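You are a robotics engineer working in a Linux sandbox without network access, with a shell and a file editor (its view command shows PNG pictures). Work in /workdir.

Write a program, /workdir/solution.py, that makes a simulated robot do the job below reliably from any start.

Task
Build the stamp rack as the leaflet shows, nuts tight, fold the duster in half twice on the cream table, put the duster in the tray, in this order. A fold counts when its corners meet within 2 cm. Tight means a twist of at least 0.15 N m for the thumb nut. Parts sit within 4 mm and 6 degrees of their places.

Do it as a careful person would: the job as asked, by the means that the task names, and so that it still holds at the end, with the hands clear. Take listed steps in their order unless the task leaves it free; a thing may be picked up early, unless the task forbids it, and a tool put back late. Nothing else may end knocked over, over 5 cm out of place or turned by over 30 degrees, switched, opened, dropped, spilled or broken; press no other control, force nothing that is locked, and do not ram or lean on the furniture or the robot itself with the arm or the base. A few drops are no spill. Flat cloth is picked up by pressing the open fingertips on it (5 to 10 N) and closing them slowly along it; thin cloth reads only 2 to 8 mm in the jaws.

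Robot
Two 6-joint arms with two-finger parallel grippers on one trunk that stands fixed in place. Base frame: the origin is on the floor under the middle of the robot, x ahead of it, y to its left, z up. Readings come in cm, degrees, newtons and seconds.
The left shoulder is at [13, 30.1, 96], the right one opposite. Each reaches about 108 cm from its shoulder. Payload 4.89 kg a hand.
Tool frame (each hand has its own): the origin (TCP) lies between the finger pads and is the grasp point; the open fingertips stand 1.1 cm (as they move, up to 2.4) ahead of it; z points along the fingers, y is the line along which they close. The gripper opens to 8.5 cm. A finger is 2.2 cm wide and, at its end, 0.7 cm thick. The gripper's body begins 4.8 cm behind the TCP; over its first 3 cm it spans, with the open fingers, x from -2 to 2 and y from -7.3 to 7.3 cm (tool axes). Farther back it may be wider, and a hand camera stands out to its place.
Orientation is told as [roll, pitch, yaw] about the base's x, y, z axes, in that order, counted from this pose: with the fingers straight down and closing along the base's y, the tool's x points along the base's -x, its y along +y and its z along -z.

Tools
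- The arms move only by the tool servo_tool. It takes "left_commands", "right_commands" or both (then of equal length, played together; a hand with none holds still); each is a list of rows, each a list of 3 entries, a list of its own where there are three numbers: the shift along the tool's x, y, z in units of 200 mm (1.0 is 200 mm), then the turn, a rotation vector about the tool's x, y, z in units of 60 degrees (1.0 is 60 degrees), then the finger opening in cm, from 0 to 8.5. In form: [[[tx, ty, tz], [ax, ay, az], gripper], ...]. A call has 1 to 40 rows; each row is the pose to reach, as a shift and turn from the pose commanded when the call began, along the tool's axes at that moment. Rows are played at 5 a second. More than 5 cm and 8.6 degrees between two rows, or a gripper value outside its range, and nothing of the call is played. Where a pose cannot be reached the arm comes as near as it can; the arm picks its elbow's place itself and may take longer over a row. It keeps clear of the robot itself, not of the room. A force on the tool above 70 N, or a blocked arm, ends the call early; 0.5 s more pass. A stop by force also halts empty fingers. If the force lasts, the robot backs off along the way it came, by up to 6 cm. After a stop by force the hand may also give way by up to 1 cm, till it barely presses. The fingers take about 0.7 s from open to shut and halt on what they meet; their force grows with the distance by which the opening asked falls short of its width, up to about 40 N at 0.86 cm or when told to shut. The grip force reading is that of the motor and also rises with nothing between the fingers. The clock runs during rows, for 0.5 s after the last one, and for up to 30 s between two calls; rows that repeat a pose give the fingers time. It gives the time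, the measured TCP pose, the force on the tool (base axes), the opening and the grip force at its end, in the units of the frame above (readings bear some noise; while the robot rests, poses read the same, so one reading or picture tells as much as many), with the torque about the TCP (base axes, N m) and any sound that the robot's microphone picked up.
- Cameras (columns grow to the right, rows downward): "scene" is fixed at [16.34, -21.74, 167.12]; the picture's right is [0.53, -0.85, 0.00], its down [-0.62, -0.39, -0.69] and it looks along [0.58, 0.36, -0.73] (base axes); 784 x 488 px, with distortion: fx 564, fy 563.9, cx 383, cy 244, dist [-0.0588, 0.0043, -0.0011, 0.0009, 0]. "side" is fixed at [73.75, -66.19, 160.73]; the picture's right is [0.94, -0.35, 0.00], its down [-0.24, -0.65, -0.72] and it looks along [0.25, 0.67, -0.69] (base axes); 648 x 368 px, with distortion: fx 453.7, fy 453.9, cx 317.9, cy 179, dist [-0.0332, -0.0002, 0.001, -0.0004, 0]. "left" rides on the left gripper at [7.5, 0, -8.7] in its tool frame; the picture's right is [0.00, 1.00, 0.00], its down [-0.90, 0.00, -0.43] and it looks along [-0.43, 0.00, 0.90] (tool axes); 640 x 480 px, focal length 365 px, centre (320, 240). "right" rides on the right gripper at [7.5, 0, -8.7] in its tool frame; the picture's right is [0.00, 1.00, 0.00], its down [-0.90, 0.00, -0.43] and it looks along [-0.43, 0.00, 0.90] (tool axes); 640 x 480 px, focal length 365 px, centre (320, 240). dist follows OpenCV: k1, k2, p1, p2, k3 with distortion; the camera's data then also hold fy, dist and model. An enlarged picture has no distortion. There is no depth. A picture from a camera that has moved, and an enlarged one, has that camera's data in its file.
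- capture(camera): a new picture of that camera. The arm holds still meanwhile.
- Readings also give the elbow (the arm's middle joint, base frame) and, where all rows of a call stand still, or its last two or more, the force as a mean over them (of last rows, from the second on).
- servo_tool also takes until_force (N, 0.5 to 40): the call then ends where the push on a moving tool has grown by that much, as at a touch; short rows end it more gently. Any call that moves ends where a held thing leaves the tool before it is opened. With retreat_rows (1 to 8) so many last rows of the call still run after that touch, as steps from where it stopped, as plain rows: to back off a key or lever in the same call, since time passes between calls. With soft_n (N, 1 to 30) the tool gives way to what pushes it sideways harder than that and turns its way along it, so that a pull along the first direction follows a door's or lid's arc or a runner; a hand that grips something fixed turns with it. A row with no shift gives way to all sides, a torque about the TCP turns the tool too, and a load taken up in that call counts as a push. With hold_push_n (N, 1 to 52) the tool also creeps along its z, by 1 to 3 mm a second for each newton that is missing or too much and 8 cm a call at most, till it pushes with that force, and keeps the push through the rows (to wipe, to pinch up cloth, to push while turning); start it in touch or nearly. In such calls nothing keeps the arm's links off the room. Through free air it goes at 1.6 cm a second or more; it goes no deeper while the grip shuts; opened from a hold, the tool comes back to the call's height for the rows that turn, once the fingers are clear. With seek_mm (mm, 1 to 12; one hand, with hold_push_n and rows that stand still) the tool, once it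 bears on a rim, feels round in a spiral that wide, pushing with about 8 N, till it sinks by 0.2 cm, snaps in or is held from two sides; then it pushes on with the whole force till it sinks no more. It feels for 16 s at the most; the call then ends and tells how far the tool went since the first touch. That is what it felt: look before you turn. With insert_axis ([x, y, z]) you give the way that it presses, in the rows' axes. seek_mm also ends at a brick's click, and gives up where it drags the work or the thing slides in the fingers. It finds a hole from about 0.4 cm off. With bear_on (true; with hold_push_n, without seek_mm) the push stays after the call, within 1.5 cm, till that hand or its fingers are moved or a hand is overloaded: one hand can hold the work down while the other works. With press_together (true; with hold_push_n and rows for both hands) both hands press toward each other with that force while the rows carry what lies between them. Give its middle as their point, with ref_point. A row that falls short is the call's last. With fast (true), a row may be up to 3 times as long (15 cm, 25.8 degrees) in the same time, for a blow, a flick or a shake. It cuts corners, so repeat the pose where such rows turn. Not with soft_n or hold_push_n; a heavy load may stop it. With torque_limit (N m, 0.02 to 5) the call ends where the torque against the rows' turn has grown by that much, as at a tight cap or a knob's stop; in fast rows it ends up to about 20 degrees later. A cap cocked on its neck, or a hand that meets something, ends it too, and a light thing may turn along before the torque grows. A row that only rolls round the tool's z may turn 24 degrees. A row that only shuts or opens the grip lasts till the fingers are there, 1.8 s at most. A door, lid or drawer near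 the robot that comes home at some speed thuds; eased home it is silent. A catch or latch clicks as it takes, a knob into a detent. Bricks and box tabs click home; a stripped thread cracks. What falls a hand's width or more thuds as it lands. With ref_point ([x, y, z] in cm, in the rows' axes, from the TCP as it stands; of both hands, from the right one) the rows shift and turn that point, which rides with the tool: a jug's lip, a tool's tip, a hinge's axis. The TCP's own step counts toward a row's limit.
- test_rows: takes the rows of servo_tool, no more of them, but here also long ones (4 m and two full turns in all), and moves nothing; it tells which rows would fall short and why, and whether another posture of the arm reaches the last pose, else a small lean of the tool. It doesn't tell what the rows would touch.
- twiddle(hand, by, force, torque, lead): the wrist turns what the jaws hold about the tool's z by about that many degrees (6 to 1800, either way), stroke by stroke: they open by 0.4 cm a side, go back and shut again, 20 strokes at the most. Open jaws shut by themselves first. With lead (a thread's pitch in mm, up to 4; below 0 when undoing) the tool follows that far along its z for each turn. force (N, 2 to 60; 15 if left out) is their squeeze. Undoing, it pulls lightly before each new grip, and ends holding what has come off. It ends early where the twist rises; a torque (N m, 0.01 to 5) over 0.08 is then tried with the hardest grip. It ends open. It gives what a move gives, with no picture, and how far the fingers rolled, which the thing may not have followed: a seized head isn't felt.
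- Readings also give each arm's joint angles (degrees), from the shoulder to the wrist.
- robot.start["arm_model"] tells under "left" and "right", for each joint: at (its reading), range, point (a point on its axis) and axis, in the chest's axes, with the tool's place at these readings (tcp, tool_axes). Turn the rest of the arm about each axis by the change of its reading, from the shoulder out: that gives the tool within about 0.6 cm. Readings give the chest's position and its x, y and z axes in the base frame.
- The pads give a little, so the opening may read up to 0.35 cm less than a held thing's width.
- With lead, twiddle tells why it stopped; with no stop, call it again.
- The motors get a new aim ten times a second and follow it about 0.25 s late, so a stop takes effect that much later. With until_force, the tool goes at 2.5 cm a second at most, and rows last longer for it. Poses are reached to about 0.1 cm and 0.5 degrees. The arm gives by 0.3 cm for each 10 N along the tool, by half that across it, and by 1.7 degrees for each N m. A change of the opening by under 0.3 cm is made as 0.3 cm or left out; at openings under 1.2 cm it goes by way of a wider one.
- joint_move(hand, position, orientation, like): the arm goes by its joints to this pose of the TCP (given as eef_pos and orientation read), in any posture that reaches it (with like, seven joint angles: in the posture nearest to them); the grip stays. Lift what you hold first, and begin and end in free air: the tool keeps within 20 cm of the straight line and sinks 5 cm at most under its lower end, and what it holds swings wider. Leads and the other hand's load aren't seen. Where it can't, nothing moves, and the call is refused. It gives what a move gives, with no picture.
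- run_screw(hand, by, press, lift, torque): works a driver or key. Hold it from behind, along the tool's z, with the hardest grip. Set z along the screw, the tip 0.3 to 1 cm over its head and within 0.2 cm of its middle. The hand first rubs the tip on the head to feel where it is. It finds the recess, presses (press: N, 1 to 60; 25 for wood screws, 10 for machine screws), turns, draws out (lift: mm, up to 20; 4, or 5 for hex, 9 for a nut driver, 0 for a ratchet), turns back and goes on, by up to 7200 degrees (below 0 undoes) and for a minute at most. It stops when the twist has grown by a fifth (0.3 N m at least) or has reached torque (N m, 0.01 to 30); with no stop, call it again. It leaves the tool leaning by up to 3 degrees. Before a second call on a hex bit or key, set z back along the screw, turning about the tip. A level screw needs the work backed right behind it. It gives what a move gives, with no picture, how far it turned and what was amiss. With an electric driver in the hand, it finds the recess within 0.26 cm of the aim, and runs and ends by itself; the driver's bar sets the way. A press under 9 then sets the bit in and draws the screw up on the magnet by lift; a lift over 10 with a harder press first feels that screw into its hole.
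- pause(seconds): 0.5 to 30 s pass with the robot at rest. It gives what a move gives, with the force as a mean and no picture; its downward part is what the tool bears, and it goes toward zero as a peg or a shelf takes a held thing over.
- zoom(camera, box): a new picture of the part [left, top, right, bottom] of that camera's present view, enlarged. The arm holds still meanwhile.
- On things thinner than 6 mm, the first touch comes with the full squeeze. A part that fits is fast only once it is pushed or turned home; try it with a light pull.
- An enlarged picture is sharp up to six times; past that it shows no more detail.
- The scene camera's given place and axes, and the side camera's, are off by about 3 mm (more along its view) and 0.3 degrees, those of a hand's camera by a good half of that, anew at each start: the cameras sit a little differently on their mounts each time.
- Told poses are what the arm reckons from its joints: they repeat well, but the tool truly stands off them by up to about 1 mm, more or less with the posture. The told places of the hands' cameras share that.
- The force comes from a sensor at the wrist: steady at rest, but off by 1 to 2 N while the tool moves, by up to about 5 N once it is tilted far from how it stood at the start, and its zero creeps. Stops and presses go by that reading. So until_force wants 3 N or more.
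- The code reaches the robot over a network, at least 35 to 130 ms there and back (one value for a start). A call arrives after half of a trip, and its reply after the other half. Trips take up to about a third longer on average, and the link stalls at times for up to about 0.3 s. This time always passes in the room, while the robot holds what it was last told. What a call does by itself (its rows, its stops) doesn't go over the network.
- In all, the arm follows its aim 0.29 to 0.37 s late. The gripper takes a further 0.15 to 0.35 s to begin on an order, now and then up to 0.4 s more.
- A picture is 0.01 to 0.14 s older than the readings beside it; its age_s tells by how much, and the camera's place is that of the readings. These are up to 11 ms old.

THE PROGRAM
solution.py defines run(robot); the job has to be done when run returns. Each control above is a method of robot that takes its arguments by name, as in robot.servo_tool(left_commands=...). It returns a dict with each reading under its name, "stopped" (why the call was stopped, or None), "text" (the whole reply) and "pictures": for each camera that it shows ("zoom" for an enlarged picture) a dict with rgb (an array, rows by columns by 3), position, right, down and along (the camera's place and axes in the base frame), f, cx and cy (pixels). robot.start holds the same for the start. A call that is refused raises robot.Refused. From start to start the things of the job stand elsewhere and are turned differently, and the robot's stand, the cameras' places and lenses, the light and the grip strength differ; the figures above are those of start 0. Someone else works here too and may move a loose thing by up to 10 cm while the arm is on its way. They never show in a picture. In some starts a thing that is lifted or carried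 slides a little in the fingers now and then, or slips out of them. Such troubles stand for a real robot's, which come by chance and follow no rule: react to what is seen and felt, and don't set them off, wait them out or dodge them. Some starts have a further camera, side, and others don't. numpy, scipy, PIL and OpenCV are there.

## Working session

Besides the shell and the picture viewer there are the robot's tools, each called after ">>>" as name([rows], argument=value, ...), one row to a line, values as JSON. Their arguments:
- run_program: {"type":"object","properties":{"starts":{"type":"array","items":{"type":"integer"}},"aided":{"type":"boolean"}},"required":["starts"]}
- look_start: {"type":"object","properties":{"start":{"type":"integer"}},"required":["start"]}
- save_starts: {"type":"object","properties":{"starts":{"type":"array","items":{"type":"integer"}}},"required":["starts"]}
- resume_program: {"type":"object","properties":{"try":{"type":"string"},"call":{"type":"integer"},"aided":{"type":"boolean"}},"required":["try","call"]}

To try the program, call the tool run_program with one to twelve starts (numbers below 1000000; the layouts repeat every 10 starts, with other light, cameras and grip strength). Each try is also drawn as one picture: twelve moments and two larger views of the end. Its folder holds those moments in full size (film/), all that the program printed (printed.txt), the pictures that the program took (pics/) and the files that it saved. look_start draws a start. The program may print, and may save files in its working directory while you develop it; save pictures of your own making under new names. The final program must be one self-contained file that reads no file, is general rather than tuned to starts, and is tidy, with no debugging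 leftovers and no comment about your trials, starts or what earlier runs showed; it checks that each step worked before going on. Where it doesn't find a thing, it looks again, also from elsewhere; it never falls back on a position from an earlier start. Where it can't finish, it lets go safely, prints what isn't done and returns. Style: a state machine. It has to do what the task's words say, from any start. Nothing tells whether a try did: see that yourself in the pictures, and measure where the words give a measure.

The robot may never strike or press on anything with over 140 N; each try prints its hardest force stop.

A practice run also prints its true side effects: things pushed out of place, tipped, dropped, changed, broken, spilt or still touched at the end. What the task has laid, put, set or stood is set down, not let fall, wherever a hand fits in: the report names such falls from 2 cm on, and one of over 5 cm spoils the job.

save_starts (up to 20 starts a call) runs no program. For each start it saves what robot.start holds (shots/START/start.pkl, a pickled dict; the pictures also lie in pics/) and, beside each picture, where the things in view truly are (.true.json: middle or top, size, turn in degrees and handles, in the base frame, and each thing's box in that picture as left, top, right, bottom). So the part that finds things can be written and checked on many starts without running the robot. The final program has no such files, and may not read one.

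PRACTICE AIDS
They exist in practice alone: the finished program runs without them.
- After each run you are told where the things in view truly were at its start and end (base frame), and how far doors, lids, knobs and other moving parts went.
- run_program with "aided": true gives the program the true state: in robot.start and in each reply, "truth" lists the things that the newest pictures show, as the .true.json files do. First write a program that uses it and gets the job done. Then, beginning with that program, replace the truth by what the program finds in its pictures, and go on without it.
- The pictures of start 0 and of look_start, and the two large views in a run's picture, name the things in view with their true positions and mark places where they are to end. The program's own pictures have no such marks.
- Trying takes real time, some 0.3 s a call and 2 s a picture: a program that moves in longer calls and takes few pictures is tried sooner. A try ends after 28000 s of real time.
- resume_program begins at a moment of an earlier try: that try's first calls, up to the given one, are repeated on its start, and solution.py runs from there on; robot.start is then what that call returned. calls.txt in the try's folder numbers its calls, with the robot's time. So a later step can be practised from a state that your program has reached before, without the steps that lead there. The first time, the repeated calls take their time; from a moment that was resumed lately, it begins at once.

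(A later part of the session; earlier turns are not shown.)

```bash
cd /workdir; cat src/30_vision.py src/40_bench.py src/75_outline.py
```

```text
# ---------------------------------------------------------------- pictures

# Hue, saturation and brightness relative to the table's white, each as
# (zero below, full from, full to, zero above).
ANY = (-999, -998, 998, 999)
COLOURS = {
    "table": (ANY, (-2, -1, 0.10, 0.16), (0.55, 0.68, 8, 9)),
    "walnut": ((-28, -10, 24, 30), (0.06, 0.12, 0.62, 0.8), (0.04, 0.1, 0.7, 0.85)),
    "oak": ((19, 24, 35, 39), (0.17, 0.25, 0.6, 0.72), (0.18, 0.3, 0.95, 1.15)),
    "beech": ((19, 24, 36, 40), (0.15, 0.23, 0.58, 0.7), (0.25, 0.42, 8, 9)),
    "brass": ((34, 39, 60, 68), (0.3, 0.48, 8, 9), (0.12, 0.22, 8, 9)),
    "bronze": ((14, 22, 60, 68), (0.68, 0.8, 8, 9), (0.04, 0.08, 8, 9)),
    "sheen": ((38, 44, 75, 95), (0.06, 0.12, 8, 9), (1.08, 1.2, 8, 9)),
    "glare": (ANY, ANY, (1.25, 1.35, 8, 9)),
    "black": (ANY, (-2, -1, 0.26, 0.42), (-2, -1, 0.36, 0.52)),
    "grey": (ANY, (-2, -1, 0.3, 0.45), (-2, -1, 0.7, 0.85)),
    "purple": ((244, 254, 280, 295), (0.1, 0.25, 8, 9), (0.15, 0.3, 8, 9)),
    "blue": ((205, 215, 238, 248), (0.28, 0.42, 8, 9), (0.15, 0.26, 8, 9)),
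    "green": ((120, 135, 165, 180), (0.25, 0.38, 8, 9), (0.1, 0.18, 8, 9)),
    "red": ((-25, -14, 7, 12), (0.3, 0.42, 8, 9), (0.18, 0.3, 8, 9)),
}
SHINY = ("brass", "purple")


def table_white(rgb, guess=None):
    """The table's colour in a picture; the guess where too little of it shows."""
    pixels = rgb[::4, ::4].reshape(-1, 3).astype(float) + 1
    relative = pixels if guess is None else pixels / guess
    plain = 1 - relative.min(1) / relative.max(1) < (0.3 if guess is None else 0.09)
    pixels = pixels[plain & (pixels.mean(1) > 105) & (pixels.min(1) < 250)]
    if len(pixels) < 1500:
        return np.full(3, 180.0) if guess is None else guess
    return np.median(pixels[pixels.sum(1) >= np.percentile(pixels.sum(1), 60)], axis=0)


def pick_pixels(image, pixels):
    """The image's values at sub-pixel places of any array shape; zero outside."""
    flat = np.clip(pixels, -9, 9999).astype(np.float32).reshape(-1, 2)
    padded = np.pad(flat, ((0, -len(flat) % 512 + 512), (0, 0))).reshape(-1, 512, 2)
    values = cv2.remap(image, padded, None, cv2.INTER_LINEAR).reshape(-1, *image.shape[2:])
    return values[:len(flat)].reshape(pixels.shape[:-1] + image.shape[2:])


class View:
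    """A picture of a hand's camera, with the geometry to measure in it."""

    def __init__(self, picture, tool, opening, camera_shift, white):
        self.rgb = np.ascontiguousarray(picture["rgb"])
        self.tool, self.opening = tool, opening
        self.eye = apply(tool, CAMERA + camera_shift)
        self.axes = np.array([picture["right"], picture["down"], picture["along"]], float)
        self.focal = float(picture["f"])
        self.centre = np.array([picture["cx"], picture["cy"]]) - 0.5
        self.white = table_white(self.rgb, white)
        self.maps = {}

    @cached_property
    def image(self):
        return cv2.GaussianBlur((self.rgb / self.white).astype(np.float32), (0, 0), 0.8)

    @cached_property
    def clear(self):
        """One where the picture shows the room, zero where the hand is in the way."""
        mask = np.ones(self.rgb.shape[:2], np.uint8)
        for k, (low, high) in enumerate(hand_boxes(round(self.opening, 2))[:11]):
            margin = 0.06 if k < 4 else 0.1
            corners = self.project(apply(self.tool, box_corners(low - margin, high + margin)))
            cv2.fillConvexPoly(mask, cv2.convexHull(corners.round().astype(np.int32)), 0)
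        return cv2.erode(mask, np.ones((5, 5), np.uint8), borderValue=0)

    def project(self, points):
        local = (np.asarray(points, float) - self.eye) @ self.axes.T
        return local[..., :2] * self.focal / np.maximum(local[..., 2:], 0.5) + self.centre

    def scale(self, points):
        """Pixels to the cm at the points."""
        return self.focal / np.maximum((points - self.eye) @ self.axes[2], 0.5)

    def rays(self, pixels):
        return (np.asarray(pixels, float) - self.centre) / self.focal @ self.axes[:2] + self.axes[2]

    def onto(self, pixels, z):
        """Where the rays through the pixels meet a level plane."""
        rays = self.rays(pixels)
        return self.eye + rays * (z - self.eye[2]) / np.minimum(rays[..., 2:], -0.02)

    def shows(self, points):
        return pick_pixels(self.clear, self.project(points)) > 0

    def likeness(self, colour):
        """For each pixel, from 0 to 1, how well it has the named colour."""
        if colour not in self.maps:
            hsv = cv2.cvtColor(self.image, cv2.COLOR_RGB2HSV)
            hsv[..., 0] = (hsv[..., 0] + 50) % 360 - 50
            result = np.ones(hsv.shape[:2], np.float32)
            for channel, (a, b, c, d) in zip(cv2.split(hsv), COLOURS[colour]):
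                result *= np.clip(np.minimum((channel - a) / (b - a), (d - channel) / (d - c)), 0, 1)
            if colour == "brass":
                result = np.maximum.reduce([result, *map(self.likeness, ("bronze", "sheen", "glare"))])
            if colour in SHINY:
                result = np.maximum(result, binary_fill_holes(result > 0.4))
            self.maps[colour] = result
        return self.maps[colour]

    def colour_at(self, colour, points):
        return pick_pixels(self.likeness(colour), self.project(points))


def lettering(view, band):
    """For each upright line of points round a coloured body, the share of it that thin pale strokes cover."""
    pale = pick_pixels(view.image, view.project(band)).min(-1)
    ground = grey_opening(pale, size=(11, 11), mode=("wrap", "nearest"))
    return (pale > 1.5 * ground + 0.03)[:, 10:-10].mean(1)


def hidden_by(parts, points, eye, grow=-0.12):
    """Which points are behind any of the parts, seen from the eye."""
    hidden = np.zeros(len(points), bool)
    if len(points):
        middle = points.mean(0)
        spread = norm(points - middle).max()
        for part in parts:
            if segment_distance(part.middle, middle, eye) < part.shape.radius + spread + max(grow, 0):
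                back = inverse(part.pose)
                hidden |= part.shape.hides(apply(back, points), apply(back, eye), grow)
    return hidden


Edges = namedtuple("Edges", "points pixels normals outline colours")
Fit = namedtuple("Fit", "pose score seen")


def visible_edges(shape, frame, view, others, creases):
    """The edge samples of a shape that the view should show, with their outward picture normals."""
    eye = apply(inverse(frame), view.eye)
    sight = eye - shape.points
    first, second = (shape.first * sight).sum(1) > 0, (shape.second * sight).sum(1) > 0
    outline = first != second
    index = np.flatnonzero(outline | (first & second & shape.sharp & creases))
    index = index[view.shows(apply(frame, shape.points[index]))]
    outward = unit(shape.first + shape.second)
    index = index[~shape.hides(shape.points[index] + 0.02 * outward[index], eye, -0.02)]
    index = index[~hidden_by(others, apply(frame, shape.points[index]), view.eye)]
    points = apply(frame, shape.points[index])
    pixels = view.project(points)
    along = unit(view.project(points + 0.01 * shape.tangents[index] @ frame[:3, :3].T) - pixels)
    normals = along[:, ::-1] * (1, -1)
    away = view.project(points + 0.01 * outward[index] @ frame[:3, :3].T) - pixels
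    normals *= np.where((normals * away).sum(1) < 0, -1, 1)[:, None]
    return Edges(points, pixels, normals, outline[index], shape.colours[index])


def match_edges(view, edges, span):
    """Search across each expected edge for the real one: its offset in pixels and its quality."""
    reach = np.maximum(span * view.scale(edges.points), 2.5)
    steps = np.linspace(-1, 1, 21)
    width = np.maximum(reach / 8, 1.0)[:, None, None]
    normals = edges.normals[:, None]
    line = edges.pixels[:, None] + normals * (reach[:, None] * steps)[..., None]
    sideways = normals[..., ::-1] * (1, -1) * width
    inner, outer = (np.sqrt(0.02 + sum(pick_pixels(view.image, line + side * width * normals + k * sideways)
                                       for k in (-1, 0, 1)) / 3) for side in (-1, 1))
    change = outer - inner
    contrast = norm(change + 1.5 * (change - change.mean(-1, keepdims=True)))
    contrast *= pick_pixels(view.clear, line) > 0
    fitting, likely = np.full(contrast.shape, 0.7), np.tile(np.exp(-1.2 * steps ** 2), (len(reach), 1))
    for colour in set(edges.colours[edges.outline]):
        rows = edges.outline & (edges.colours == colour)
        inside, outside = (pick_pixels(view.likeness(colour), (line + side * width * normals)[rows])
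                           for side in (-2, 2))
        fitting[rows] = 0.15 + inside * (0.85 - 0.3 * outside)
        likely[rows] *= 1 - 0.45 * outside * (colour in SHINY)
    peak = np.zeros(contrast.shape, bool)
    peak[:, 1:-1] = (contrast[:, 1:-1] >= contrast[:, :-2]) & (contrast[:, 1:-1] >= contrast[:, 2:])
    quality = peak * fitting * np.tanh(np.maximum(contrast - 0.025, 0) / 0.08)
    rows = np.arange(len(reach))
    best = np.clip((quality * likely).argmax(1), 1, len(steps) - 2)
    before, at, after = (contrast[rows, best + k] for k in (-1, 0, 1))
    fraction = np.clip(0.5 * (after - before) / np.maximum(2 * at - before - after, 1e-6), -0.5, 0.5)
    return (steps[best] + 0.1 * fraction) * reach, quality[rows, best], reach


def freedom(shifts=(), turns=()):
    """The ways a fit may move a body: vectors as long as the move that is to be expected."""
    return np.array([[*v, 0, 0, 0] for v in shifts] + [[0, 0, 0, *np.radians(v)] for v in turns]).T


SLIDING = freedom([X, Y], [10 * Z])
UPRIGHT = freedom([X, Y, 0.5 * Z], [10 * Z])
FREE = freedom([X, Y, 0.5 * Z], [10 * X, 10 * Y, 10 * Z])
COARSE = (1.2, 0.8, 0.5, 0.3, 0.15)
FINE = (0.4, 0.25, 0.15, 0.08)


def fit_shape(shape, frame, views, ways, spans, others=(), pivot=None):
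    """Move a shape, in the given ways, until its edges lie on those in the views."""
    moved = np.zeros(ways.shape[1])
    for span in spans:
        centre = apply(frame, shape.middle if pivot is None else pivot)
        gathered = []
        for view in views:
            edges = visible_edges(shape, frame, view, others, span < 0.35)
            if len(edges.points) > 3:
                offset, quality, reach = match_edges(view, edges, span)
                scale = view.scale(edges.points)
                slant = ((edges.pixels - view.centre) * edges.normals).sum(1) / view.focal
                push = np.c_[edges.normals, -slant] @ view.axes
                rates = np.c_[push, np.cross(edges.points - centre, push)] @ ways
                gathered.append((rates, offset / scale, quality, reach / scale))
        if not gathered:
            break
        rates, offset, quality, reach = (np.concatenate(column) for column in zip(*gathered))
        step = np.zeros_like(moved)
        for softness in (1.0, 0.5, 0.3, 0.25):
            weight = quality / (1 + ((offset - rates @ step) / (softness * reach)) ** 2) ** 2 / reach ** 2
            step = np.linalg.solve((rates.T * weight) @ rates + np.eye(len(moved)),
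                                   (rates.T * weight) @ offset - moved)
        moved += step
        twist = ways @ step
        rotation = turn(np.degrees(twist[3:]))
        frame = pose(centre + twist[:3] - rotation @ centre, rotation) @ frame
    return Fit(frame, *agreement(shape, frame, views, others))


def agreement(shape, frame, views, others=()):
    """How well, from 0 to 1, the views show the shape's outline at this pose, and at how many samples."""
    marks = []
    for view in views:
        edges = visible_edges(shape, frame, view, others, False)
        if len(edges.points) > 3:
            offset, quality, reach = match_edges(view, edges, 0.2)
            marks.append(quality * np.exp(-2 * (offset / reach) ** 2))
    marks = np.concatenate(marks) if marks else np.zeros(0)
    return marks.sum() / (len(marks) + 4), len(marks)


def finger_shape(opening):
    """The two finger pads, in axes that are the tool's z, x and y."""
    tip, corner = fingertip(opening), 0.4
    arc = circle(corner, count=24)
    outline = np.r_[[(tip - 3.4, -1.1)], arc[[*range(18, 24), 0]] + (tip - corner, corner - 1.1),
                    arc[:7] + (tip - corner, 1.1 - corner), [(tip - 3.4, 1.1)]]
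    shape, gap = Shape(), opening / 2 + 0.03
    for low in (gap, -gap - 0.66):
        shape.block(outline, low, low + 0.66).walls(outline, low, low + 0.66, "grey", 0.06)
    shape.samples = [s for s in shape.samples
                     if s[0][0] > tip - (2.6 if s[0][1] < 0 else 0.9)]
    return shape.finish()


def camera_offset(views):
    """How well views show the open fingers, and where on the hand (tool axes) the camera then sits."""
    tool, shape = views[0].tool, finger_shape(views[0].opening)
    for view in views:
        view.clear = np.ones(view.rgb.shape[:2], np.uint8)
    guesses = [tool @ pose(shift, np.c_[Z, X, Y]) for shift in itertools.product((0, -0.3, 0.3), repeat=3)]
    fit = max((fit_shape(shape, guess, views, freedom([X, Y, Z]), (0.3, 0.2, 0.13, 0.08, 0.04)) for guess in guesses),
              key=lambda fit: fit.score)
    return fit.score, tool[:3, :3].T @ (views[0].eye - fit.pose[:3, 3])
# ---------------------------------------------------------------- where the parts are

SURE = 0.42
RESTING_TILTS = {"post": (0, 90), "nut": (0, 90), "knob": (0, 180, 72), "stamp": (0, 98, 72)}
YAW_PERIODS = {"board": 180, "base": 180, "pad": 180, "post": 90, "bar": 360}
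PACKED = {"bar": [(-6.8, 0.0, BOARD_TOP + 1.0)], "post": [(7.0, -9.0, 0.4), (7.0, 9.0, 0.4)]}
UPSIDE_DOWN = turn(X * 180)


def resting_rotations(part):
    """The ways in which a part may lie on something flat."""
    step = float(np.clip(65 / part.shape.radius, 6, 36))
    for tilt in RESTING_TILTS.get(part.kind, (0,)):
        period = 360 if tilt % 180 else YAW_PERIODS.get(part.kind, step)
        for share in stations(period, step):
            yield turn(Z * (share - 0.5) * period) @ turn(Y * tilt)


def outline_scores(shape, frame, shifts, views, others):
    """For each shift of a shape, how well the views show its colour inside a contrasting outline."""
    middle = apply(frame, shape.middle)
    total, count = np.zeros(len(shifts)), np.full(len(shifts), 12.0)
    for view in views:
        edges = visible_edges(shape, frame, view, others, False)
        rows = slice(None, None, len(edges.points) // 40 + 1)
        pixels = edges.pixels[rows] + (view.project(middle + shifts) - view.project(middle))[:, None]
        band = edges.normals[rows] * view.scale(middle) * np.clip(0.1 * shape.radius, 0.28, 0.6)
        contrast = norm(pick_pixels(view.image, pixels + band) - pick_pixels(view.image, pixels - band))
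        marks = 0.2 + 0.8 * np.tanh(contrast / 0.2)
        for colour in set(edges.colours[rows]):
            columns = edges.colours[rows] == colour
            inside, outside = (pick_pixels(view.likeness(colour), (pixels + side * band)[:, columns])
                               for side in (-1, 1))
< truncated lines 293-319 >
...lour in SLOT_Y]
        self.parts += [Part("knob", "black") for _ in SLOT_Y] + [Part("nut", "brass") for _ in range(2)]
        self.heaps = np.zeros((0, 3))
        self.fixtures = []
        self.thorough = False

    def known(self, *without):
        return [part for part in self.parts if part.pose is not None and part not in without]

    @property
    def limits(self):
        """The low and high corner of the work area: from the table's edge to the leaflet."""
        if self.board.pose is None:
            return np.array([55.0, 20.0]), np.array([100.0, 90.0])
        return self.board.middle[:2] + (-15.0, -48.0), self.board.middle[:2] + (28.0, 28.0)

    def grid(self, pitch):
        low, high = self.limits
        xs, ys = np.meshgrid(*(np.arange(a, b, pitch) for a, b in zip(low, high)), indexing="ij")
        return np.stack([xs, ys, np.full(xs.shape, TABLE)], -1)

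    def floor(self, points, *without):
        """The height of the flat surface that a thing at each point would rest on."""
        heights = np.full(np.shape(points)[:-1], TABLE)
        for part in self.known(*without):
            if part.kind in ("board", "base", "pad") and part.tilt < 6:
                local, corner = apply(inverse(part.pose), points), 2 * part.shape.middle - part.shape.hull.min(0)
                top = part.pose[2, 3] + (BOARD_TOP if part is self.board else corner[2])
                over = (np.abs(local[..., :2]) < corner[:2]).all(-1)
                heights = np.where(over, np.maximum(heights, top), heights)
        return heights

    def map_heaps(self, views):
        """Mark the large heaps of cloth, which are obstacles and no parts."""
        grid = self.grid(1.0) + 2.0 * Z
        votes = sum(view.shows(grid) * np.maximum(view.colour_at("red", grid), view.colour_at("brass", grid))
                    for view in views)
        mask = (votes > 0.4 * np.maximum(sum(view.shows(grid) for view in views), 1)) & (self.floor(grid) == TABLE)
        mask = cv2.morphologyEx(mask.astype(np.uint8), cv2.MORPH_OPEN, np.ones((5, 5), np.uint8))
        self.heaps = grid[mask > 0]

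    def patches(self, part, views, near, large):
        """Groups of places that show the part's colour and are not explained by a known part.

        Large ones, cut into tiles, are things of the same colour against which the part may lie.
        """
        pitch = 0.35 if part.round else 0.5 if part.shape.radius < 8 else 0.8
        grid = self.grid(pitch)
        grid[..., 2] = self.floor(grid, part) + 1.3
        wanted = np.ones(grid.shape[:2], bool) if near is None else norm((grid - near)[..., :2]) < 1 + part.shape.radius
        others = [other for other in self.known(part) if other.middle[2] > TABLE + 1.5 or other.round
                  or other.colour == part.colour]
        votes, count = np.zeros(wanted.shape), np.zeros(wanted.shape)
        for view in views:
            shown = view.shows(grid)
            found = wanted & shown & (view.colour_at(part.colour, grid) > 0.5)
            lowered = grid[found] + 1.6 * unit(grid[found] - view.eye) * (not part.round)
            found[found] = ~hidden_by(others, lowered, view.eye, 0.1)
            votes, count = votes + found, count + shown
        mask = (votes > 0) & (votes >= 0.4 * count)
        mask = cv2.morphologyEx(binary_fill_holes(mask).astype(np.uint8), cv2.MORPH_OPEN, np.ones((2, 2), np.uint8))
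        number, labels = cv2.connectedComponents(mask)
        groups = []
        for label in range(1, number):
            area = (labels == label).sum() * pitch ** 2
            if 0.45 * part.shape.radius < area and (area > (45 if part.round else 900)) == large:
                grown = cv2.dilate((labels == label).astype(np.uint8), np.ones((3, 3), np.uint8))
                groups.append(grid[grown > 0])
        groups = sorted(groups, key=len, reverse=True)[:6]
        if not large:
            return groups
        tiles = [np.unique(group[:, :2] // 4, axis=0, return_inverse=True)[1].ravel() for group in groups]
        return [group[tile == k] for group, tile in zip(groups, tiles) for k in range(tile.max() + 1)]

    def guesses(self, part, views, near, large):
        """Rough poses of the part, the most likely first."""
        anchor = Z * 1.1 if part.kind == "stamp" else part.shape.middle
        found = []
        for places, rotation in itertools.product(self.patches(part, views, near, large), resting_rotations(part)):
            middle = places.mean(0)
            frame = pose(middle - rotation @ anchor, rotation)
            frame[2, 3] = middle[2] - 1.3 - (part.shape.hull @ rotation[2]).min()
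            scores = outline_scores(part.shape, frame, places - middle, views, self.known(part, self.board))
            found.append((scores.max(), shifted(frame, places[scores.argmax()] - middle)))
        found.sort(key=lambda entry: -entry[0])
        flat = [entry for entry in found[3:] if abs(entry[1][2, 2]) > 0.99]
        return [frame for score, frame in found[:3 + 3 * large] + flat[:2 + 3 * large] if score > max(0.15, 0.6 * found[0][0])]

    def refine(self, part, frame, views, spans):
        """Fit a part from a rough pose; a pose that is not level has to fit clearly better."""
        others = self.known(part)
        if abs(frame[2, 2]) > 0.999:
            level_fit = fit_shape(part.shape, frame, views, SLIDING, spans, others)
            if part.round or level_fit.score > 0.6 or len(views) < 2:
                return level_fit
            fit = fit_shape(part.shape, level_fit.pose, views, FREE, spans, others)
            tipped = abs(fit.pose[2, 2]) < 0.997 and fit.score > level_fit.score + 0.08
            return fit if tipped else level_fit
        fit = fit_shape(part.shape, frame, views, FREE if len(views) > 1 else SLIDING, spans, others)
        hull = apply(fit.pose, part.shape.hull)
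        gaps = hull[:, 2] - self.floor(0.8 * hull + 0.2 * hull.mean(0), part)
        return fit._replace(score=fit.score - 0.04 - 0.2 * np.clip(abs(gaps.min()) - 0.35, 0, 1))

    def search(self, part, views, near=None):
        """Find a part in the views, in any pose. Returns whether it was found."""
        frames = [] if part.pose is None else [part.pose]
        if self.board.pose is not None and near is None:
            frames += [self.board.pose @ pose(place) for place in PACKED.get(part.kind, ())]
        fits = self.vacant(part, [self.refine(part, frame, views, FINE) for frame in frames])
        if part.round or not any(fit.score > SURE + 0.1 for fit in fits):
            fits += self.trials(part, views, near, large=False)
        if part.round and self.thorough and not any(fit.score > SURE + 0.1 for fit in fits):
            fits += [fit for fit in self.trials(part, views, near, large=True) if fit.score > SURE + 0.1]
        best = max(fits, key=lambda fit: fit.score, default=None)
        part.score = 0 if best is None else best.score  #DEV
        if best is None or best.score < SURE - 0.12:
            return False
        part.pose = best.pose
        if part.kind == "nut" and hole_evidence(part.pose, views) < 0:
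            part.pose = part.pose @ pose(2 * part.shape.middle, UPSIDE_DOWN)
        return True

    def trials(self, part, views, near, large):
        return self.vacant(part, [self.refine(part, frame, views, COARSE[part.round:])
                                  for frame in self.guesses(part, views, near, large)])

    def vacant(self, part, fits):
        """The fits that do not put the part where another one is."""
        others = self.known(part, self.base)
        return [fit for fit in fits if not any(
            (other.shape.depth(apply(inverse(other.pose) @ fit.pose, part.shape.core)) > 0).mean() > 0.3
            or norm(apply(fit.pose, part.shape.middle) - other.middle) < 1.2 for other in others)]

    def update(self, views):
        """Find every loose part anew."""
        loose = [part for part in self.parts if not part.fitted]
        for part in loose:
            if part.pose is not None and self.refine(part, part.pose, views, FINE).score < SURE:
                part.pose = None
        for part in loose:
            if part.pose is None:
                self.search(part, views)
        self.map_heaps(views)
# ---------------------------------------------------------------- silhouettes

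# inward: the direction that halves the angle; sharpness: by how much the outline turns right at the point.
Tip = namedtuple("Tip", "point inward angle sharpness")


def silhouette(view, colour, others=()):
    """The pixels round the largest thing of a colour, other parts of a like colour left out."""
    mask = (view.likeness(colour) > 0.5).astype(np.uint8) * view.clear
    for part in others:
        hull = view.project(apply(part.pose, part.shape.hull))
        cv2.fillConvexPoly(mask, cv2.convexHull(hull.round().astype(np.int32)), 0)
    mask = cv2.morphologyEx(mask, cv2.MORPH_CLOSE, np.ones((3, 3), np.uint8))
    contours = cv2.findContours(mask, cv2.RETR_EXTERNAL, cv2.CHAIN_APPROX_NONE)[0]
    contour = max(contours, key=cv2.contourArea, default=None)
    if contour is None or cv2.contourArea(contour) < 600:
        raise Setback(f"nothing large and {colour} is in sight")
    return np.r_[contour[:, 0], contour[:1, 0]]


def lowest_point(views, colour, guess):
    """The lowest point of a thing that hangs before the cameras; the guess fills in what they cannot tell."""
    weight = np.diag([1e-3, 1e-3, 0.0])
    total = weight @ guess
    for view in views:
        rays = unit(view.rays(silhouette(view, colour)))
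        ray = unit(rays[rays[:, 2] < rays[:, 2].min() + 0.006].mean(0))
        off_ray = np.eye(3) - np.outer(ray, ray)
        weight, total = weight + off_ray, total + off_ray @ view.eye
    return np.linalg.solve(weight, total)


class Outline:
    """The silhouette of the largest thing of a colour in a view, laid onto a level plane."""

    PITCH = 0.1

    def __init__(self, view, colour, z, others=()):
        ring = view.onto(silhouette(view, colour, others), z)
        run = np.r_[0, np.cumsum(norm(np.diff(ring, axis=0)))]
        ring = np.column_stack([np.interp(np.arange(0, run[-1], self.PITCH), run, column) for column in ring.T])
        self.points = gaussian_filter1d(ring, 1.0, axis=0, mode="wrap")
        self.free = pick_pixels(cv2.erode(view.clear, np.ones((7, 7), np.uint8)), view.project(self.points)) > 0
        self.polygon = self.points[:, :2].astype(np.float32)
        self.area = cv2.contourArea(self.polygon)
        (x, y), sides, angle = cv2.minAreaRect(self.polygon)
        self.length, self.width = max(sides), min(sides)
        self.frame = level((x, y, z), wrap(angle + 90 * (sides[0] > sides[1]), 180))

    def depth(self, point):
        """How far inside the silhouette a point is (below zero: outside)."""
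        return cv2.pointPolygonTest(self.polygon, (float(point[0]), float(point[1])), True)

    def legs(self, length):
        return [unit(np.roll(self.points, side * round(length / self.PITCH), 0) - self.points) for side in (1, -1)]

    @cached_property
    def tips(self):
        """The places where the outline comes to a point."""
        wide, close = (np.degrees(np.arccos(np.clip((a * b).sum(1), -1, 1))) for a, b in map(self.legs, (2.5, 0.7)))
        inward, blunt = unit(sum(self.legs(4.0))), wide + 0.5 * close
        peaks = np.flatnonzero((blunt == -maximum_filter1d(-blunt, 41, mode="wrap")) & (wide < 150) & self.free)
        return [Tip(self.points[k], inward[k], wide[k], 180 - close[k])
                for k in peaks if self.depth(self.points[k] + inward[k]) > 0]

    def tip_near(self, point, within):
        tips = [tip for tip in self.tips if norm((tip.point - point)[:2]) < within]
        if not tips:
            raise Setback("the duster's corner is no longer where it was")
        return min(tips, key=lambda tip: norm((tip.point - point)[:2]) + tip.angle / 40)

    def corner_pairs(self, shortest, longest, bluntest=122):
        """The pairs of roughly square tips that are so far apart, the left one first."""
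        corners = sorted((tip for tip in self.tips if 62 < tip.angle < bluntest), key=lambda tip: -tip.point[1])
        return [(a, b) for a, b in itertools.combinations(corners, 2) if shortest < norm(a.point - b.point) < longest]

    def bend(self, a, b):
        """Where the outline between two tips is farthest from the straight line, and how far that is."""
        first, last = sorted(np.argmin(norm(self.points - tip.point)) for tip in (a, b))
        arc = min(self.points[first:last + 1], np.r_[self.points[last:], self.points[:first + 1]], key=len)
        distances = segment_distance(arc, a.point, b.point)
        return arc[distances.argmax()], distances.max()

    def across(self, a, b):
        """The direction that leads squarely from the line between two tips into the silhouette."""
        normal = unit(cross(Z, b.point - a.point))
        return normal * np.sign(normal @ (self.frame[:3, 3] - a.point))


def hem_strength(view, start, direction):
    """How clearly the edge of a layer of cloth shows on the layer under it, from a point in about a direction."""
    along, aside = np.arange(0.6, 7, 0.05)[:, None, None], np.arange(-1.2, 1.21, 0.04)[:, None]
    strengths = []
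    for angle in bearing(direction) + np.arange(-15, 16, 2):
        points = start + along * heading(angle) + aside * heading(angle + 90)
        profile = np.log(pick_pixels(view.image[..., 0], view.project(points)) + 0.02).mean(0)
        strengths.append(np.abs(gaussian_filter1d(profile, 1.5) - gaussian_filter1d(profile, 6))[18:-18].max())
    return max(strengths)


def table_edge(view, guess):
    """How far ahead of the robot the table's top begins; the guess is a point near that edge."""
    xs, ys = np.meshgrid(guess[0] + np.arange(-11, 11, 0.05), guess[1] + np.arange(-25, 25, 0.5), indexing="ij")
    points = np.stack([xs, ys, np.full(xs.shape, TABLE)], -1)
    brightness = np.log(pick_pixels(view.image, view.project(points)).min(-1) + 0.1)
    steps = np.median(gaussian_filter1d(brightness, 3, axis=0, order=1) * view.shows(points - X), axis=1)
    return xs[steps.argmax(), 0]


def find_square(view, colour, side, guess, within):
    """The level pose of a square thing near a guessed one, and the share of it that shows."""
    steps = np.arange(-within - side / 2, within + side / 2, side / 63)
    local = np.stack([*np.meshgrid(steps, steps), np.zeros((len(steps),) * 2)], -1)
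    found = []
    for angle in range(-45, 45, 3):
        frame = guess @ level((0, 0, 0), angle)
        points = apply(frame, local)
        votes = view.shows(points) * (view.colour_at(colour, points) - view.colour_at("table", points))
        scores = cv2.blur(votes, (63, 63), borderType=cv2.BORDER_CONSTANT) - norm(local) / 1000 - abs(angle) / 5000
        found.append((pose(points.reshape(-1, 3)[scores.argmax()], frame[:3, :3]), scores.max()))
    return max(found, key=lambda entry: entry[1])
```

```bash
cd /workdir; cat dev_log.py dev_c.py dev_f.py build.py; cat tmp/st.py
```

```text
import pickle, traceback, time as _time, builtins as _bi
np.set_printoptions(suppress=True, precision=2, linewidth=200)
NAMES={'base':'stamp rack base','pad':'small ink pad','post':'rack post','bar':'slotted bar','stamp':'round stamp','nut':'thumb nut','knob':'stamp knob'}
class Stop(BaseException): pass
_TXT=[];_BRIEF=[]
class Spy:
    def __init__(s, robot): s.r=robot; s.truth=robot.start.get('truth'); s.clock=robot.start.get('clock',0); s.calls=0; s.pics=0; s.log=[]; s.limit=1e9; s.wall=1e9; s.t0=_time.time()
    def __getattr__(s, name):
        f=getattr(s.r,name)
        if name not in ('servo_tool','capture','zoom','pause','joint_move','twiddle'): return f
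        def g(**k):
            if s.clock>s.limit or _time.time()-s.t0>s.wall: raise Stop()
            o=f(**k); s.calls+=1; s.clock=o.get('clock',s.clock)
            if name in('capture','zoom'): s.truth=o.get('truth'); s.pics+=1
            for l in o['text'].splitlines():
                if 'so far' in l: continue
                if 'heard' in l or 'hand out of' in l or 'left the' in l or '70 N' in l or 'block' in l: say('!!',l[:200])
            return o
        return g
SPY=None
def _fmt(a): return f'{a:.2f}' if isinstance(a,(float,np.floating)) else str(a)
def say(*a): _TXT.append(' '.join([f'[{SPY.calls} {SPY.clock:.0f}s]',*map(_fmt,a)]))
def print(*a): say('>>',*a);_BRIEF.append(_TXT[-1][:125])
def _note(self,label,part,*a): say(label,getattr(part,'name',part),*a)
def _err(p):
    T=[t for t in SPY.truth or [] if t['name']==NAMES.get(p.kind)]
    if not T or p.pose is None: return ''
    t=min(T,key=lambda t:norm(p.middle-t['centre']))
    return f"err {p.middle-t['centre']} tilt {p.tilt:.0f}/{t['tilt']}"+('' if p.kind in('nut','knob') else f" yaw {wrap(p.yaw-90-t['yaw']):.1f}")
def _pack(v): return dict(jpg=cv2.imencode('.jpg',v.rgb,[1,96,cv2.IMWRITE_JPEG_SAMPLING_FACTOR,cv2.IMWRITE_JPEG_SAMPLING_FACTOR_444])[1].tobytes(),**{k:getattr(v,k) for k in('tool','opening','eye','axes','focal','centre','white')})
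def _show(self,label,views,part=None,*a):
    B=self.bench
    SPY.log.append(dict(label=label,call=SPY.calls,views=[_pack(v) for v in views],poses=[None if p.pose is None else p.pose.copy() for p in B.parts],fitted=[p.fitted for p in B.parts],part=None if part is None else B.parts.index(part),truth=SPY.truth,heaps=B.heaps))
    n=len(SPY.log)-1
    if part is None: say(f'#{n}',label,' '.join(f"{p.name}:{'MISSING' if p.pose is None else f'{p.middle.round(1)}/{p.tilt:.0f}'}" for p in B.parts if not p.fitted))
    else: say(f'#{n}',label,part.name,part.middle,_err(part) or f'tilt {part.tilt:.0f}',*a)
Handler.note=_note;Handler.show=_show
_run=run
def main(robot): _run(robot)
def run(robot):
    global SPY
    SPY=Spy(robot)
    try: main(SPY)
    except Stop: print('LIMIT')
    except Exception: _TXT.append(traceback.format_exc());_BRIEF.append(_TXT[-1][-400:])
    pickle.dump(SPY.log,open('log.pkl','wb'))
    print('END real',round(_time.time()-SPY.t0),'pics',SPY.pics)
    open('log.txt','w').write('\n'.join(_TXT)+'\n')
    _bi.print('\n'.join(_BRIEF[-6:]))
def TD():
    return next((t for t in SPY.truth or [] if t['name']=='duster'),None)
def _draw(self,view,o):
    t=TD();SPY.log.append(dict(label='cloth',call=SPY.calls,views=[_pack(view)],outline=None if o is None else o.points[::2],tips=[] if o is None else [tuple(x) for x in o.tips],truth=t))
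    say(f'#{len(SPY.log)-1}','-' if o is None else f'area {o.area:.0f} {o.length:.1f}x{o.width:.1f}',t and (t['own_corners'],t['lies_open']))
ClothHandler.draw=_draw;ClothHandler.note=lambda self,*a: say(*a)
ClothHandler.snap=lambda F,size: snap(F,np.mean([a.position for a in F.holding],0)-Z*size/5,size)
def setup(robot):
    J=Job(robot);rig=J.rig;b=J.builder
    J.prepare()
    b.travel(hand_pose((68,56,TABLE+30)),WIDE);v=rig.look(rig.left);b.bench.search(b.bench.board,[v]);m=b.bench.board.middle
    b.travel(hand_pose(at_height(m,TABLE+30)+(4,-13,0)),WIDE);v=rig.look(rig.left);b.bench.search(b.bench.base,[v])
    n=0
    for t in list(SPY.truth):
        if t['name'] in('round stamp','thumb nut','stamp knob') and t['centre'][1]<m[1]-12.5:
            c=np.array(t['centre']);z=max(t['foot_top_z'][1]-1.3,74.3)+2.3;up=hand_pose(at_height(c,95),90 if c[1]>m[1]-16 else 0);dn=shifted(up,Z*(z-95));far=hand_pose((m[0]-8+4*n,m[1]+24,95));n+=1
            rig.glide(rig.left,[up,dn],grip=5.,rest=2);rig.set_grip(rig.left,0);rig.glide(rig.left,[up,far,shifted(far,Z*(z+1-95))],4.9);rig.set_grip(rig.left,5.);rig.glide(rig.left,[far],4.9)
    for i in (1,2,3,4,5,9,10,11):
        p=b.candidates(PLACES[i])[0];p.pose=b.target(PLACES[i]);p.fitted=True
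    say('STATE',b.bench.board.pose[:3,3].tolist(),b.bench.base.pose[:3,3].tolist(),b.bench.base.yaw)
    return J
def scene(F):
    p=F.rig.robot.capture(camera='scene')['pictures']['scene'];t=TD()
    SPY.log.append(dict(label='scene',jpg=cv2.imencode('.jpg',p['rgb'][...,::-1])[1].tobytes(),cam={k:v for k,v in p.items() if k!='rgb'},truth=t));say(f'#{len(SPY.log)-1} scene',t and t['own_corners'])
def resumed(robot,board,base,yaw,tray,tyaw):
    J=Job(robot);b=J.builder;B=b.bench
    B.board.pose=level((*board,TABLE),0);B.base.pose=level((*base,TABLE),yaw)
    for i in (1,2,3,4,5,9,10,11):
        p=b.candidates(PLACES[i])[0];p.pose=b.target(PLACES[i]);p.fitted=True
    F=J.folder;F.tray.pose=level((*tray,TABLE),tyaw);B.fixtures=[F.tray];F.front=58.5 if board[0]<77 else 63.5;J.leave_rack();J.fallback=J.set_duster_down
    for a in F.arms:
        if a.opening<1.5: a.grip=0.;F.holding[a]=lean_and_yaw(a.aim)[1]
    return J
_CAM={}
def snap(F,centre,size=50,cam='scene'):
    r=F.rig.robot
    if cam not in _CAM: _CAM[cam]=r.capture(camera=cam)['pictures'][cam]
    c=_CAM[cam];P=np.array([c['right'],c['down'],c['along']])@(np.array(centre)-c['position']);u=P[:2]/P[2]*c['f']+(c['cx'],c['cy']);h=size/2*c['f']/P[2]
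    H,W=c['rgb'].shape[:2];u=np.clip(u,h,(W-h,H-h))
    p=r.zoom(camera=cam,box=[int(v) for v in (*(u-h),*(u+h))])['pictures']['zoom'];t=TD()
    SPY.log.append(dict(label='snap',jpg=cv2.imencode('.jpg',p['rgb'][...,::-1])[1].tobytes(),cam={k:v for k,v in p.items() if k!='rgb'},truth=t));say(f'#{len(SPY.log)-1} snap',t and (t['own_corners'],t['centre']))

def gaps():
    if not TD(): return ''
    c=np.array(TD()['own_corners']);return np.sort([norm(a-b) for a,b in itertools.combinations(c,2)]).round(1)
def rep(l,o): print(l,f'{o.area:.0f} {o.length:.1f}x{o.width:.1f}',gaps())
HANGS=[]
def _probe(F):
    if not SPY.r.start.get('truth'): return
    a=next(iter(F.holding));F.rig.robot.capture(camera='scene');t=TD()
    HANGS.append(t and np.sort(norm(np.array(t['own_corners'])-a.tip)).round().astype(int).tolist());say('hang',a.side,HANGS[-1])
    if t: c=np.array(t['own_corners']);say('inhand',apply(inverse(a.pose),c[norm(c-a.tip).argmin()])-Z*fingertip(0))
ClothHandler.probe=_probe
def cz(): return np.array(TD()['own_corners']).round(1).tolist()
def near(F,arm,p,h=16):
    F.travel({arm:hand_pose(at_height(p,TABLE+h))},WIDE);return F.outline(F.rig.look(arm))
def r92(robot): return resumed(robot,(74.5,54.92),(95.04,41.56),-0.39,(77.4,-13.88),-51.47)
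Folder.report=lambda s,l,o:rep(l,o);Job.trace=lambda s,n:say('==',n)
def main(robot):
    SPY.wall=3600
    _run(robot)
import glob,sys
final='--final' in sys.argv
parts=[open(f).read().rstrip('\n') for f in sorted(glob.glob('/workdir/src/*.py'))]
core='\n\n\n'.join(parts)+'\n'
open('/workdir/core.py','w').write(core)
if final: core=''.join(l for l in core.splitlines(True) if '#DEV' not in l)
open('/workdir/solution.py','w').write(core+''.join('\n\n'+open(f).read() for f in sys.argv[1:] if not f.startswith('--')))
compile(open('/workdir/solution.py').read(),'solution.py','exec')
import re,glob,sys,numpy as np
rows=[]
for f in sorted(glob.glob('runs/0[3-9]*/log.txt')):
    n=int(f[5:8])
    if n<int(sys.argv[1]): continue
    cur=None;view=None
    for l in open(f):
        m=re.search(r'>> (view \d+|smoothed \d+|strip|packet|tray) (\d+) ([\d.]+)x([\d.]+) (\[.*\])?',l)
        if not m: continue
        g=[float(x) for x in m[5][1:-1].split()] if m[5] else [np.nan]*6
        v=(int(m[2]),float(m[3]),float(m[4]))
        if m[1][0] in 'v' or m[1].startswith('smo'): view=(int(m[1].split()[1]),v[0])
        elif m[1]=='strip': cur=dict(run=f[5:-8].replace('_start','_'),view=view,strip=v+(g[1],));rows.append(cur)
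        elif cur: cur[m[1]]=v+(g[-1],)
rows.sort(key=lambda r:r['strip'][0])
for r in rows:
    e=r.get('tray',r.get('packet',(0,0,0,9)))[-1]
    print(r['run'],*r['view'],'|',*r['strip'],'|',*r.get('packet',''),'|',*r.get('tray',''),'' if e<=2 else 'BAD')
```

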